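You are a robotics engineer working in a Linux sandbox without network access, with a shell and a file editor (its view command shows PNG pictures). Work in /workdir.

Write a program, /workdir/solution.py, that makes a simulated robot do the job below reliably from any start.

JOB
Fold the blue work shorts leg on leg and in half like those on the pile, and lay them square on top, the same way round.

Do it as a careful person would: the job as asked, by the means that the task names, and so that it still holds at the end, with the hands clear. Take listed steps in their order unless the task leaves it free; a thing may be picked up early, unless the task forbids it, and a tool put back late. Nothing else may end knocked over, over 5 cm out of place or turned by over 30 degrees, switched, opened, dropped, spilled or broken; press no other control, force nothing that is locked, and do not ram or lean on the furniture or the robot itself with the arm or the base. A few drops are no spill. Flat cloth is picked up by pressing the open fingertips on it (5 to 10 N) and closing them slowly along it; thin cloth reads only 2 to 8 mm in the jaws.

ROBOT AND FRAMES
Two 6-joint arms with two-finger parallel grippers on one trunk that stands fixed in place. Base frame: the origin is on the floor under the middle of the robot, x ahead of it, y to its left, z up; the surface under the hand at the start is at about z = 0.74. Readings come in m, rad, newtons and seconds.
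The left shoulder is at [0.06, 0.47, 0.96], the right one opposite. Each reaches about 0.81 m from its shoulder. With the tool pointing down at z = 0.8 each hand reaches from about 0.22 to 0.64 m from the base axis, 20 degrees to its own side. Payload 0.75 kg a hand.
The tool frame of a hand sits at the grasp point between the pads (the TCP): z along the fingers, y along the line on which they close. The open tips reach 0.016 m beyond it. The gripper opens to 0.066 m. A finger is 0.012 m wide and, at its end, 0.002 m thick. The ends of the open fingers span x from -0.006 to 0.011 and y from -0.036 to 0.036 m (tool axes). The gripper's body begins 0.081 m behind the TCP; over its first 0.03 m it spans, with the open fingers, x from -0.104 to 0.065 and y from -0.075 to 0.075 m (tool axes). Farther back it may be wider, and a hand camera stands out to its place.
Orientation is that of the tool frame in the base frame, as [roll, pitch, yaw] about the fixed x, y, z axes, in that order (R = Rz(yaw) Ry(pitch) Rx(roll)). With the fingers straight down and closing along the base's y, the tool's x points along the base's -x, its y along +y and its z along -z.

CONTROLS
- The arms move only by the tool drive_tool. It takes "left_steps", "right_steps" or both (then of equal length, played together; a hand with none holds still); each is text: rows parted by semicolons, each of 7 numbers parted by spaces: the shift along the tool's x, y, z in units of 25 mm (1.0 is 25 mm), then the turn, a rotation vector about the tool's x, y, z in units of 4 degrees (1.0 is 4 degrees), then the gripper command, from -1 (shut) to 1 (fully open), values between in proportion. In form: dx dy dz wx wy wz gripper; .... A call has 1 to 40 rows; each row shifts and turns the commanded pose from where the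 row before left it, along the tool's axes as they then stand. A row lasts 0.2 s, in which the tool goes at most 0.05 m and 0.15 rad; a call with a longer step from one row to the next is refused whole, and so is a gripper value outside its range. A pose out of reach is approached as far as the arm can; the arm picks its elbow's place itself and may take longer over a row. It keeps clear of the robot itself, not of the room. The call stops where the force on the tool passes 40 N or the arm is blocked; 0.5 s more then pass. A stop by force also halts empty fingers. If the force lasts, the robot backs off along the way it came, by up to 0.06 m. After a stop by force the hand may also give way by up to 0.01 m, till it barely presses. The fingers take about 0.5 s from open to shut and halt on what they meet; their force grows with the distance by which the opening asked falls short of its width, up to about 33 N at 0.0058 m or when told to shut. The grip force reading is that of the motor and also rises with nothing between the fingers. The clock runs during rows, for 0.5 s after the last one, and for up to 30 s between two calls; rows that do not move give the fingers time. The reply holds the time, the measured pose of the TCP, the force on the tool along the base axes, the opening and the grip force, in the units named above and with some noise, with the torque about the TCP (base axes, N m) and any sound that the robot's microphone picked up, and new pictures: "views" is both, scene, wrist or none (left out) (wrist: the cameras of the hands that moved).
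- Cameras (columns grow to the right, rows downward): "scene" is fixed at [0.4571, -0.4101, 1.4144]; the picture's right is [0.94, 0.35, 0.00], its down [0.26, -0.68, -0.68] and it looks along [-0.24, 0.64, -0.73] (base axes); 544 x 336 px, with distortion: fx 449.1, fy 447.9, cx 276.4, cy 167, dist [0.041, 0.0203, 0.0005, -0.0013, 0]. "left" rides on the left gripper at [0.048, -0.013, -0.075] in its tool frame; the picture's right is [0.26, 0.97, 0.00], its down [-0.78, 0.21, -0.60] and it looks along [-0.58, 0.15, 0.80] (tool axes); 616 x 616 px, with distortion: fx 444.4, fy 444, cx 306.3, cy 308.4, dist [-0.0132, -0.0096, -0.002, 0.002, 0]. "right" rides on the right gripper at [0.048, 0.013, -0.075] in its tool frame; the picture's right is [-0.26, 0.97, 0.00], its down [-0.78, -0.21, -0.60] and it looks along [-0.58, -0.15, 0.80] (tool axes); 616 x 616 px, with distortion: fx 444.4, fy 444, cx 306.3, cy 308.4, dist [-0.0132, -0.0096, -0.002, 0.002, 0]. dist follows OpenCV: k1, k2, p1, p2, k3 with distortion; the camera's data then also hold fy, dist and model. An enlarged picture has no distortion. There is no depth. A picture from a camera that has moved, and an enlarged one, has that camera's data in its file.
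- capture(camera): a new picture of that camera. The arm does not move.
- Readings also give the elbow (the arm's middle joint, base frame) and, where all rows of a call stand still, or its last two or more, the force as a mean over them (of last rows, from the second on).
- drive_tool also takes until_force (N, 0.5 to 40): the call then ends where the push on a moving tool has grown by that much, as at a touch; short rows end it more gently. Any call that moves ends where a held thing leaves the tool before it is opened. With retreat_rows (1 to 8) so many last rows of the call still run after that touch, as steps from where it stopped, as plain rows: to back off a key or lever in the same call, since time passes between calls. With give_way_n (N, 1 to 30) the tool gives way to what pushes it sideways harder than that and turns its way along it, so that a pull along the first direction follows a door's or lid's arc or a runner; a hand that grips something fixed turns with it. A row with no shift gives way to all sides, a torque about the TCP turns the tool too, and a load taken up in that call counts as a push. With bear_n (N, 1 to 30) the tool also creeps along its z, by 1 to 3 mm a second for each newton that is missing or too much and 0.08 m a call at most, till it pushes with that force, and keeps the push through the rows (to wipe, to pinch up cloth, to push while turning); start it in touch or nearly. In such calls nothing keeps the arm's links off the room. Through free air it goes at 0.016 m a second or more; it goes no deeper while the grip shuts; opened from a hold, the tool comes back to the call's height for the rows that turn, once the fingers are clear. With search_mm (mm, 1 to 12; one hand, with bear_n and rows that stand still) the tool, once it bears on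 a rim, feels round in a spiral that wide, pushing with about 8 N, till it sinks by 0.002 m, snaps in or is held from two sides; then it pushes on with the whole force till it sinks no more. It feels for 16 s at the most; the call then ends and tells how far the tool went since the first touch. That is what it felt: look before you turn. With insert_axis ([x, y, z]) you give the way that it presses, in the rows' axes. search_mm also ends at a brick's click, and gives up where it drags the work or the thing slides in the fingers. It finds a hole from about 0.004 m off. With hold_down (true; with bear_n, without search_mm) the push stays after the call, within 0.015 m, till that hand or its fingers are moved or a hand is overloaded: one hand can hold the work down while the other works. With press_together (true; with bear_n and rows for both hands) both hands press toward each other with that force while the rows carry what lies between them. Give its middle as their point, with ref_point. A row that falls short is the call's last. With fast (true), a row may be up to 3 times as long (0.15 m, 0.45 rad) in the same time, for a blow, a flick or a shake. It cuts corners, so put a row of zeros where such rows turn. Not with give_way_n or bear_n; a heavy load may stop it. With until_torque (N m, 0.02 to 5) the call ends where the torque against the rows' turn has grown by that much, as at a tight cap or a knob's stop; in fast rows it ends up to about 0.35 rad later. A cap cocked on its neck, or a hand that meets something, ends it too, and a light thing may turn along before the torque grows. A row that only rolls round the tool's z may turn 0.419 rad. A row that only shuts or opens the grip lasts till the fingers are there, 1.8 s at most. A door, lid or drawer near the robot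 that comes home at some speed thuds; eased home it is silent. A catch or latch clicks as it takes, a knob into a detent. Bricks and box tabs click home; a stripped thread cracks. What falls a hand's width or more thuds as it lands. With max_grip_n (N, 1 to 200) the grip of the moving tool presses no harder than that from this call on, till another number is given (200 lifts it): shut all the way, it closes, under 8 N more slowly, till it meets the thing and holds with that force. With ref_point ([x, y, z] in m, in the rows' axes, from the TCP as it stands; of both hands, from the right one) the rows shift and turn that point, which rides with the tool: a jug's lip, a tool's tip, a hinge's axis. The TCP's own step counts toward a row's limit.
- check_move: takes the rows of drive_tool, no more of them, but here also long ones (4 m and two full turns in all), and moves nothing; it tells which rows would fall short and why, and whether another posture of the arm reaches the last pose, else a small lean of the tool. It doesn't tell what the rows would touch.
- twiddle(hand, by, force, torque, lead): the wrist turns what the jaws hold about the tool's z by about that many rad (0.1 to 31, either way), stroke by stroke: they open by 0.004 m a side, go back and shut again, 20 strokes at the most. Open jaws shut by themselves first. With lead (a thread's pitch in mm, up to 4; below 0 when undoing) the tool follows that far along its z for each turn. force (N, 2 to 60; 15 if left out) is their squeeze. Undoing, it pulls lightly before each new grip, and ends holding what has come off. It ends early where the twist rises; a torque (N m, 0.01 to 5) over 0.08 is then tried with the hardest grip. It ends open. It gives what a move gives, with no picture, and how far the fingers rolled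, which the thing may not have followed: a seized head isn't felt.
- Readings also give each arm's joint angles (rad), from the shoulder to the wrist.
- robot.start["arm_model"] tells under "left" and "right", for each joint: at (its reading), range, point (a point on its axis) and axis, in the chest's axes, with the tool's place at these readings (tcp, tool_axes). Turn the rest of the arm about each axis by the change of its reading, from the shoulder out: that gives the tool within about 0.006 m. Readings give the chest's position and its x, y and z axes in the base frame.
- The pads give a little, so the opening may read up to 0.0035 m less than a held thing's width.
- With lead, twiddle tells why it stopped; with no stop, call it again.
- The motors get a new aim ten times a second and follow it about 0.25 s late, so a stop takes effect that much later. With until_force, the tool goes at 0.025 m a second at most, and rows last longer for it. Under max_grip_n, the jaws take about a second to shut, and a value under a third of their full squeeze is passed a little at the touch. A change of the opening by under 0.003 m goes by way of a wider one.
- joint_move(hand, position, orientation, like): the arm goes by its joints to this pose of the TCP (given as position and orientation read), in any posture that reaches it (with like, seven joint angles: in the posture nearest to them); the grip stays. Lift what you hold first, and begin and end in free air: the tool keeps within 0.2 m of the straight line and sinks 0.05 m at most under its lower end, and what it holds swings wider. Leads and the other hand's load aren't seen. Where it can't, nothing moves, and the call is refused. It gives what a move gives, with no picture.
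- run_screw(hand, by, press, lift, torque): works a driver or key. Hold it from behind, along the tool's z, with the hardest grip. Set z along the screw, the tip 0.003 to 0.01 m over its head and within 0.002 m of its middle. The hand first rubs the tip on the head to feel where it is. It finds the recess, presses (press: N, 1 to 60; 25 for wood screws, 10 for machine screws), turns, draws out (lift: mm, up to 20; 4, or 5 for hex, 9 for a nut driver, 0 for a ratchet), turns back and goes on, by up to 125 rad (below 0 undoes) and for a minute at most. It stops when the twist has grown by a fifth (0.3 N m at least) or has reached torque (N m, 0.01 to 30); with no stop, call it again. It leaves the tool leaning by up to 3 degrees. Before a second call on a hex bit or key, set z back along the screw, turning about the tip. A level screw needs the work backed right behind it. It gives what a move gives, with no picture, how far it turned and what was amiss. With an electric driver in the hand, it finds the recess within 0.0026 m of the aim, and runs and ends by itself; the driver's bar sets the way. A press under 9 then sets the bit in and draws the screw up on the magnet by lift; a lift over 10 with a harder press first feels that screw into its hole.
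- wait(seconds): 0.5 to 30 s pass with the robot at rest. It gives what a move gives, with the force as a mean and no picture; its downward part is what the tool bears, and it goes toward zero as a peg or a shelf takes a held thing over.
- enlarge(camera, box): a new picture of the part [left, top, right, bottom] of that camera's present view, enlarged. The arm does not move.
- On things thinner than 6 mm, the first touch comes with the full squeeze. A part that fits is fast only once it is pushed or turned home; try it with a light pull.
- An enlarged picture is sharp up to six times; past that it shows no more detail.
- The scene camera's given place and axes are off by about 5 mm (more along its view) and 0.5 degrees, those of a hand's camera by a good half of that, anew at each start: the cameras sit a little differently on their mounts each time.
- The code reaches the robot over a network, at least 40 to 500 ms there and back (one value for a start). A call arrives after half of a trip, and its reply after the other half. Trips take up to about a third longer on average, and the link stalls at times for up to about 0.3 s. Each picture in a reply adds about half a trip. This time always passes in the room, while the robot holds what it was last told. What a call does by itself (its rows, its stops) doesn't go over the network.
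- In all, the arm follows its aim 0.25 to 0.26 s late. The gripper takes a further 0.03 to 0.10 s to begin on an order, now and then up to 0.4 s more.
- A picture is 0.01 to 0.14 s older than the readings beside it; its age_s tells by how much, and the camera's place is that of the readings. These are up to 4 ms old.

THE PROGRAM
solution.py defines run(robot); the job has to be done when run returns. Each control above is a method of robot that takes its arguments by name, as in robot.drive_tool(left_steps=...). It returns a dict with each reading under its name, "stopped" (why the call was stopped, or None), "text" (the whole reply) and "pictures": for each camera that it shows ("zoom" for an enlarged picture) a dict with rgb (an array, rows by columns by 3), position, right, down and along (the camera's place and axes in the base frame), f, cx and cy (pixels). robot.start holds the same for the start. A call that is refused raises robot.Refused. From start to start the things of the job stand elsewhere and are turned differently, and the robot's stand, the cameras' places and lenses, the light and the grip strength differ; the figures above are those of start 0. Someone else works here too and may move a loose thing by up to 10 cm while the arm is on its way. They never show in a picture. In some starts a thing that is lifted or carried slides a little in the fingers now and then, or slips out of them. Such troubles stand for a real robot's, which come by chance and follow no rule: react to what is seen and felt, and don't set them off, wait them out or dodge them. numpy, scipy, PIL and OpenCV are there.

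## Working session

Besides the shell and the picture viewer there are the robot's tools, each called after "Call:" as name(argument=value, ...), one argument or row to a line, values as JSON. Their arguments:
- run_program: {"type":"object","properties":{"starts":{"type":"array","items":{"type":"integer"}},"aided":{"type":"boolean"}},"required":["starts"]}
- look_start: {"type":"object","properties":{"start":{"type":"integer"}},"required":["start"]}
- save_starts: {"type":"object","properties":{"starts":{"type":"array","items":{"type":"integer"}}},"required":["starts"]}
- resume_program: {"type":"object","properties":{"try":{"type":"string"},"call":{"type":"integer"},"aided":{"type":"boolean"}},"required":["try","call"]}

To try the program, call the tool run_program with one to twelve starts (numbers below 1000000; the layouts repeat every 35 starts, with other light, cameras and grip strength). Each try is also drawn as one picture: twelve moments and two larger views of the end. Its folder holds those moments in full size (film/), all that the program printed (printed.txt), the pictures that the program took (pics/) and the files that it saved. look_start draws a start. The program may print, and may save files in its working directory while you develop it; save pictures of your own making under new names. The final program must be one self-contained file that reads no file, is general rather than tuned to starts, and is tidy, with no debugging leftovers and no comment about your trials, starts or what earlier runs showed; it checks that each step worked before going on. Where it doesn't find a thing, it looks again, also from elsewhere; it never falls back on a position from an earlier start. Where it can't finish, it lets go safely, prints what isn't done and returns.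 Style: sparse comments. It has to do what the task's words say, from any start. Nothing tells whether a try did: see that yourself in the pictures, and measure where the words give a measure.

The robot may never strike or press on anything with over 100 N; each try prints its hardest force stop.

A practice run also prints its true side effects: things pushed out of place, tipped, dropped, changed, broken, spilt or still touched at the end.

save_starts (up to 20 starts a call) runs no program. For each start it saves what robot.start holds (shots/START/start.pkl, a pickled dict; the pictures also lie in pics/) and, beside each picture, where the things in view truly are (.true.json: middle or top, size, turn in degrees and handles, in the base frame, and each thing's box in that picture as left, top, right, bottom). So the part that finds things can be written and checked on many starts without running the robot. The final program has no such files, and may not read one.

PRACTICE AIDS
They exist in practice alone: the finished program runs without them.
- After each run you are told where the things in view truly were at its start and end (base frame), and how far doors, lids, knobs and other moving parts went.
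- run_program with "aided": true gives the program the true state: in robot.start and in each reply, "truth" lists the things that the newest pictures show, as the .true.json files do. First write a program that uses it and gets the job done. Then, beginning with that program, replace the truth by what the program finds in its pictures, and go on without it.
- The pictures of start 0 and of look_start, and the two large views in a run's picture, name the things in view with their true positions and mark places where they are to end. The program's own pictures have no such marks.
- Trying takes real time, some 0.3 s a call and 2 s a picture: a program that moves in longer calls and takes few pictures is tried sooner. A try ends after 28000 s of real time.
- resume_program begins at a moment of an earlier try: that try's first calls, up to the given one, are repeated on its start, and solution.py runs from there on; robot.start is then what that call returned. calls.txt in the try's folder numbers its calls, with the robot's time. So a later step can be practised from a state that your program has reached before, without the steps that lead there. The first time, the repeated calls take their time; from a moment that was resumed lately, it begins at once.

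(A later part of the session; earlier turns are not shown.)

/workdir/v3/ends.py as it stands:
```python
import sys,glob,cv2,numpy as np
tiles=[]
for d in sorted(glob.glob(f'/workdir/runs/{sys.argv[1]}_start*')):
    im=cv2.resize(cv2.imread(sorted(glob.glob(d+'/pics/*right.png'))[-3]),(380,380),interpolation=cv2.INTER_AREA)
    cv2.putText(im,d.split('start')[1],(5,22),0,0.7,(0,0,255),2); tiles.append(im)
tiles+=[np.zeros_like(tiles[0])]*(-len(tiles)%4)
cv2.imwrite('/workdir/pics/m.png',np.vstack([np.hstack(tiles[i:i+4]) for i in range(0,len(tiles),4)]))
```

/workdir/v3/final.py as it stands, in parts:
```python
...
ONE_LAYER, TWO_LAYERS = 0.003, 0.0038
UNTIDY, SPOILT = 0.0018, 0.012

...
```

View /workdir/pics/m.png

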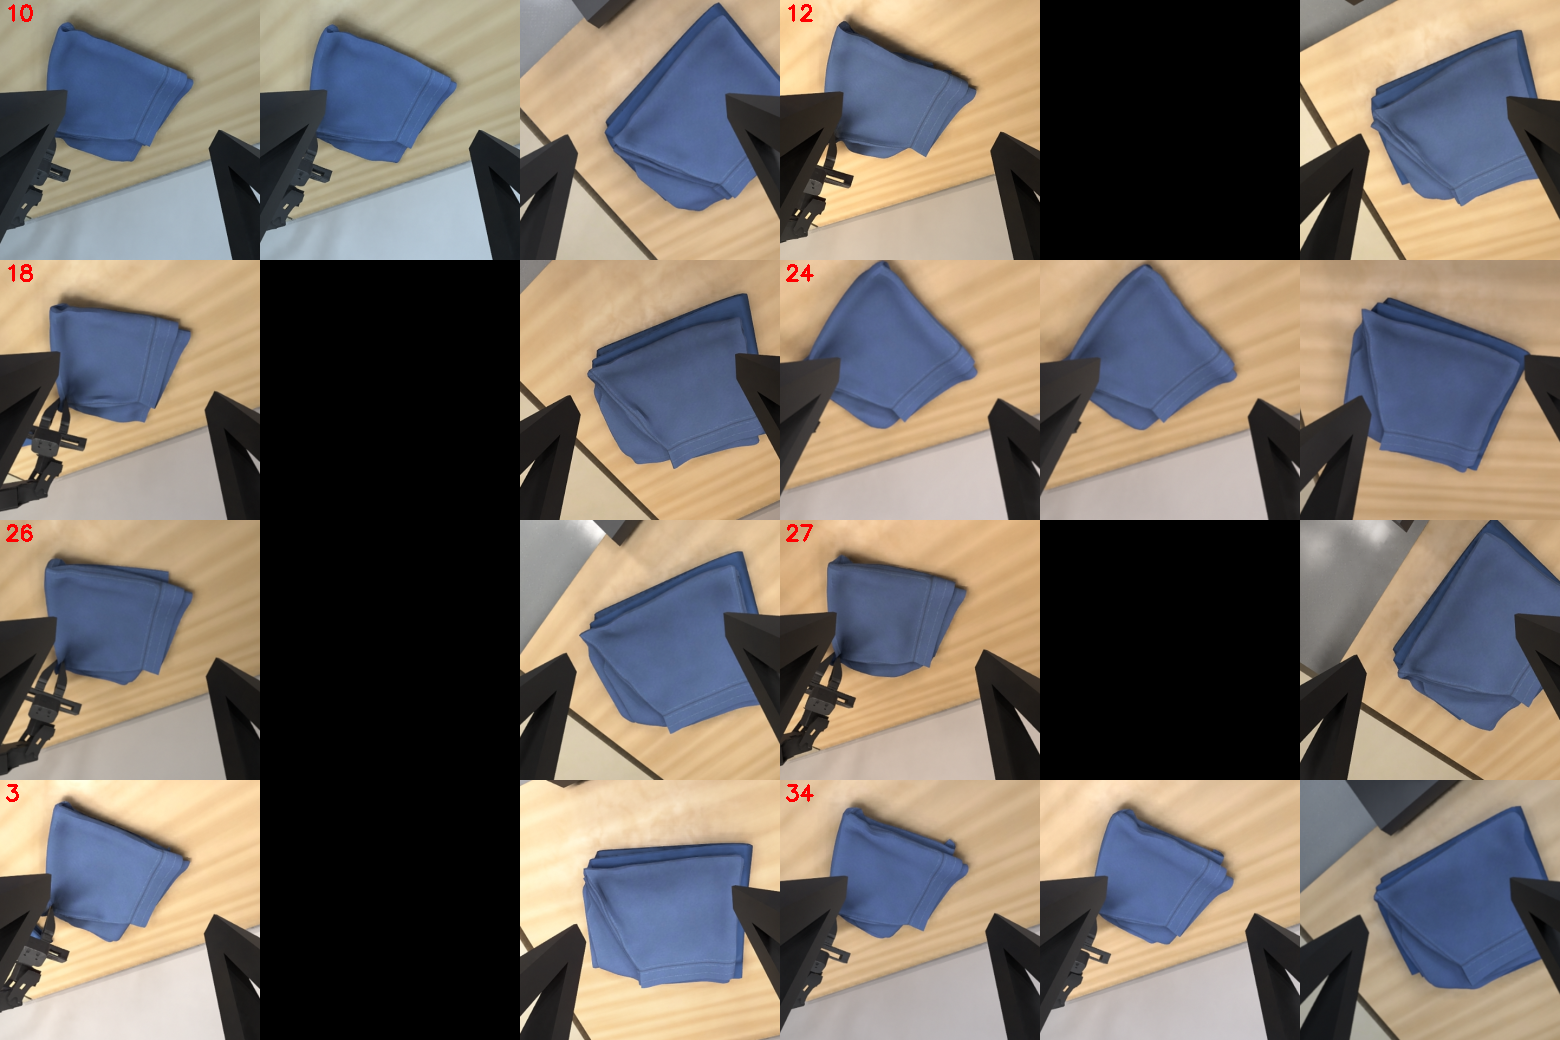

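```bash
cd /workdir; sed -i 's/^UNTIDY, SPOILT = 0.0018, 0.012/UNTIDY, SPOILT = 0.001, 0.012/' v3/final.py; cp v3/final.py solution.py; cp solution.py sol_036.py; awk 'length>120' solution.py; grep -nE "DBG|say\(|truth|open\(|TESTS" solution.py; grep -n "#" solution.py; python3 -c "import solution"; rm -rf __pycache__
```

```text
24:# Outlines and points of the shorts: u runs from the hems to the waist, v to the left.
51:# Geometry
162:# Seeing
342:# Moving
484:        # Counting from where the hands came to rest takes up the arms' lag.
560:# Finding the shorts and the pile
651:# Leg on leg
743:    # The lower leg lags and swings while it is drawn back.
767:# In half
844:        # Hanging once more lets the halves fall straight.
857:# Onto the pile
```

Call:
run_program(
  starts=[2100,2103,2106,2109,2112,2115,2118,2121,2124,2127,2130,2133],
)

```text
start 2100: the program ran to its end; ended at 138 s after 52 calls; force stops 0; side effects: none; picture: runs/036_start2100/film.png
truly, at the start (base frame, m): blue work shorts middle [0.418, -0.01, 0.743]
truly, at the end (base frame, m): blue work shorts middle [0.456, -0.524, 0.782]; folded work shorts middle [0.453, -0.537, 0.764], turned -107.0 degrees; folded work shorts middle [0.444, -0.522, 0.748], turned -109.0 degrees
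Done: the folded shorts lie on the pile, 1.1 cm off and turned by 1 degrees.

start 2103: the program ran to its end; ended at 143 s after 48 calls; force stops 0; side effects: none; picture: runs/036_start2103/film.png
truly, at the start (base frame, m): blue work shorts middle [0.418, -0.01, 0.743]
truly, at the end (base frame, m): blue work shorts middle [0.446, -0.52, 0.783]; folded work shorts middle [0.447, -0.527, 0.764], turned -103.0 degrees; folded work shorts middle [0.435, -0.515, 0.748], turned -106.0 degrees
Done: the folded shorts lie on the pile, 0.6 cm off and turned by 2 degrees.

start 2106: the program ran to its end; ended at 149 s after 50 calls; force stops 0; side effects: none; picture: runs/036_start2106/film.png
truly, at the start (base frame, m): blue work shorts middle [0.418, 0.09, 0.743]; folded work shorts middle [0.405, -0.454, 0.764], turned -93.0 degrees; folded work shorts middle [0.384, -0.45, 0.748], turned -96.0 degrees
truly, at the end (base frame, m): blue work shorts middle [0.394, -0.437, 0.783]; folded work shorts middle [0.405, -0.454, 0.764], turned -93.0 degrees; folded work shorts middle [0.384, -0.45, 0.748], turned -96.0 degrees
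Done: the folded shorts lie on the pile, 0.6 cm off and turned by 4 degrees.

start 2109: the program ran to its end; ended at 138 s after 51 calls; force stops 0; side effects: none; picture: runs/036_start2109/film.png
truly, at the start (base frame, m): blue work shorts middle [0.418, 0.09, 0.743]
truly, at the end (base frame, m): blue work shorts middle [0.334, -0.428, 0.782]; folded work shorts middle [0.343, -0.44, 0.764], turned -85.0 degrees; folded work shorts middle [0.325, -0.44, 0.748], turned -87.0 degrees
Done: the folded shorts lie on the pile, 1.1 cm off and turned by 7 degrees.

start 2112: the program ran to its end; ended at 130 s after 48 calls; force stops 0; side effects: none; picture: runs/036_start2112/film.png
truly, at the start (base frame, m): blue work shorts middle [0.468, 0.04, 0.743]
truly, at the end (base frame, m): blue work shorts middle [0.447, -0.513, 0.782]; folded work shorts middle [0.447, -0.525, 0.764], turned -88.0 degrees; folded work shorts middle [0.428, -0.527, 0.748], turned -91.0 degrees
Done: the folded shorts lie on the pile, 0.6 cm off and turned by 3 degrees.

start 2115: the program ran to its end; ended at 121 s after 48 calls; force stops 0; side effects: none; picture: runs/036_start2115/film.png
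truly, at the start (base frame, m): blue work shorts middle [0.418, -0.06, 0.743]
truly, at the end (base frame, m): blue work shorts middle [0.42, -0.566, 0.783]; folded work shorts middle [0.425, -0.578, 0.764], turned -84.0 degrees; folded work shorts middle [0.406, -0.578, 0.748], turned -86.0 degrees
Done: the folded shorts lie on the pile, 0.8 cm off and turned by 4 degrees.

start 2118: the program ran to its end; ended at 133 s after 48 calls; force stops 0; side effects: none; picture: runs/036_start2118/film.png
truly, at the start (base frame, m): blue work shorts middle [0.418, -0.06, 0.743]
truly, at the end (base frame, m): blue work shorts middle [0.461, -0.624, 0.783]; folded work shorts middle [0.459, -0.628, 0.764], turned -103.0 degrees; folded work shorts middle [0.447, -0.616, 0.748], turned -106.0 degrees
Done: the folded shorts lie on the pile, 1.0 cm off and turned by 3 degrees.

start 2121: the program ran to its end; ended at 132 s after 48 calls; force stops 0; side effects: none; picture: runs/036_start2121/film.png
truly, at the start (base frame, m): blue work shorts middle [0.418, -0.01, 0.743]; folded work shorts middle [0.364, -0.574, 0.764], turned -73.0 degrees; folded work shorts middle [0.343, -0.57, 0.748], turned -76.0 degrees
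truly, at the end (base frame, m): blue work shorts middle [0.35, -0.566, 0.783]; folded work shorts middle [0.364, -0.574, 0.764], turned -73.0 degrees; folded work shorts middle [0.343, -0.57, 0.748], turned -76.0 degrees
Done: the folded shorts lie on the pile, 1.6 cm off and turned by 2 degrees.

start 2124: the program ran to its end; ended at 129 s after 52 calls; force stops 0; side effects: none; picture: runs/036_start2124/film.png
truly, at the start (base frame, m): blue work shorts middle [0.418, 0.09, 0.743]; folded work shorts middle [0.441, -0.443, 0.764], turned -107.0 degrees; folded work shorts middle [0.432, -0.428, 0.748], turned -110.0 degrees
truly, at the end (base frame, m): blue work shorts middle [0.432, -0.431, 0.783]; folded work shorts middle [0.441, -0.443, 0.764], turned -107.0 degrees; folded work shorts middle [0.432, -0.428, 0.748], turned -110.0 degrees
Done: the folded shorts lie on the pile, 0.8 cm off and turned by 2 degrees.

start 2127: the program ran to its end; ended at 120 s after 48 calls; force stops 0; side effects: none; picture: runs/036_start2127/film.png
truly, at the start (base frame, m): blue work shorts middle [0.468, -0.11, 0.743]; folded work shorts middle [0.405, -0.664, 0.764], turned -88.0 degrees; folded work shorts middle [0.386, -0.666, 0.748], turned -91.0 degrees
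truly, at the end (base frame, m): blue work shorts middle [0.405, -0.657, 0.783]; folded work shorts middle [0.405, -0.664, 0.764], turned -88.0 degrees; folded work shorts middle [0.386, -0.666, 0.748], turned -91.0 degrees
Done: the folded shorts lie on the pile, 1.0 cm off and turned by 1 degrees.

start 2130: the program ran to its end; ended at 132 s after 48 calls; force stops 0; side effects: none; picture: runs/036_start2130/film.png
truly, at the start (base frame, m): blue work shorts middle [0.468, 0.04, 0.743]
truly, at the end (base frame, m): blue work shorts middle [0.457, -0.491, 0.783]; folded work shorts middle [0.47, -0.505, 0.764], turned -74.0 degrees; folded work shorts middle [0.45, -0.501, 0.748], turned -77.0 degrees
Done: the folded shorts lie on the pile, 1.2 cm off and turned by 6 degrees.

start 2133: the program ran to its end; ended at 146 s after 50 calls; force stops 0; side effects: none; picture: runs/036_start2133/film.png
truly, at the start (base frame, m): blue work shorts middle [0.418, -0.01, 0.743]; folded work shorts middle [0.428, -0.506, 0.764], turned -89.0 degrees; folded work shorts middle [0.409, -0.51, 0.748], turned -92.0 degrees
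truly, at the end (base frame, m): blue work shorts middle [0.426, -0.496, 0.784]; folded work shorts middle [0.428, -0.506, 0.764], turned -89.0 degrees; folded work shorts middle [0.409, -0.51, 0.748], turned -92.0 degrees
Done: the folded shorts lie on the pile, 0.5 cm off and turned by 2 degrees.
```

```bash
cd /workdir; r=$(ls -d runs/*_start2100 | tail -1 | cut -c6-8); echo $r; python3 v3/ends.py $r
```

```text
036
```

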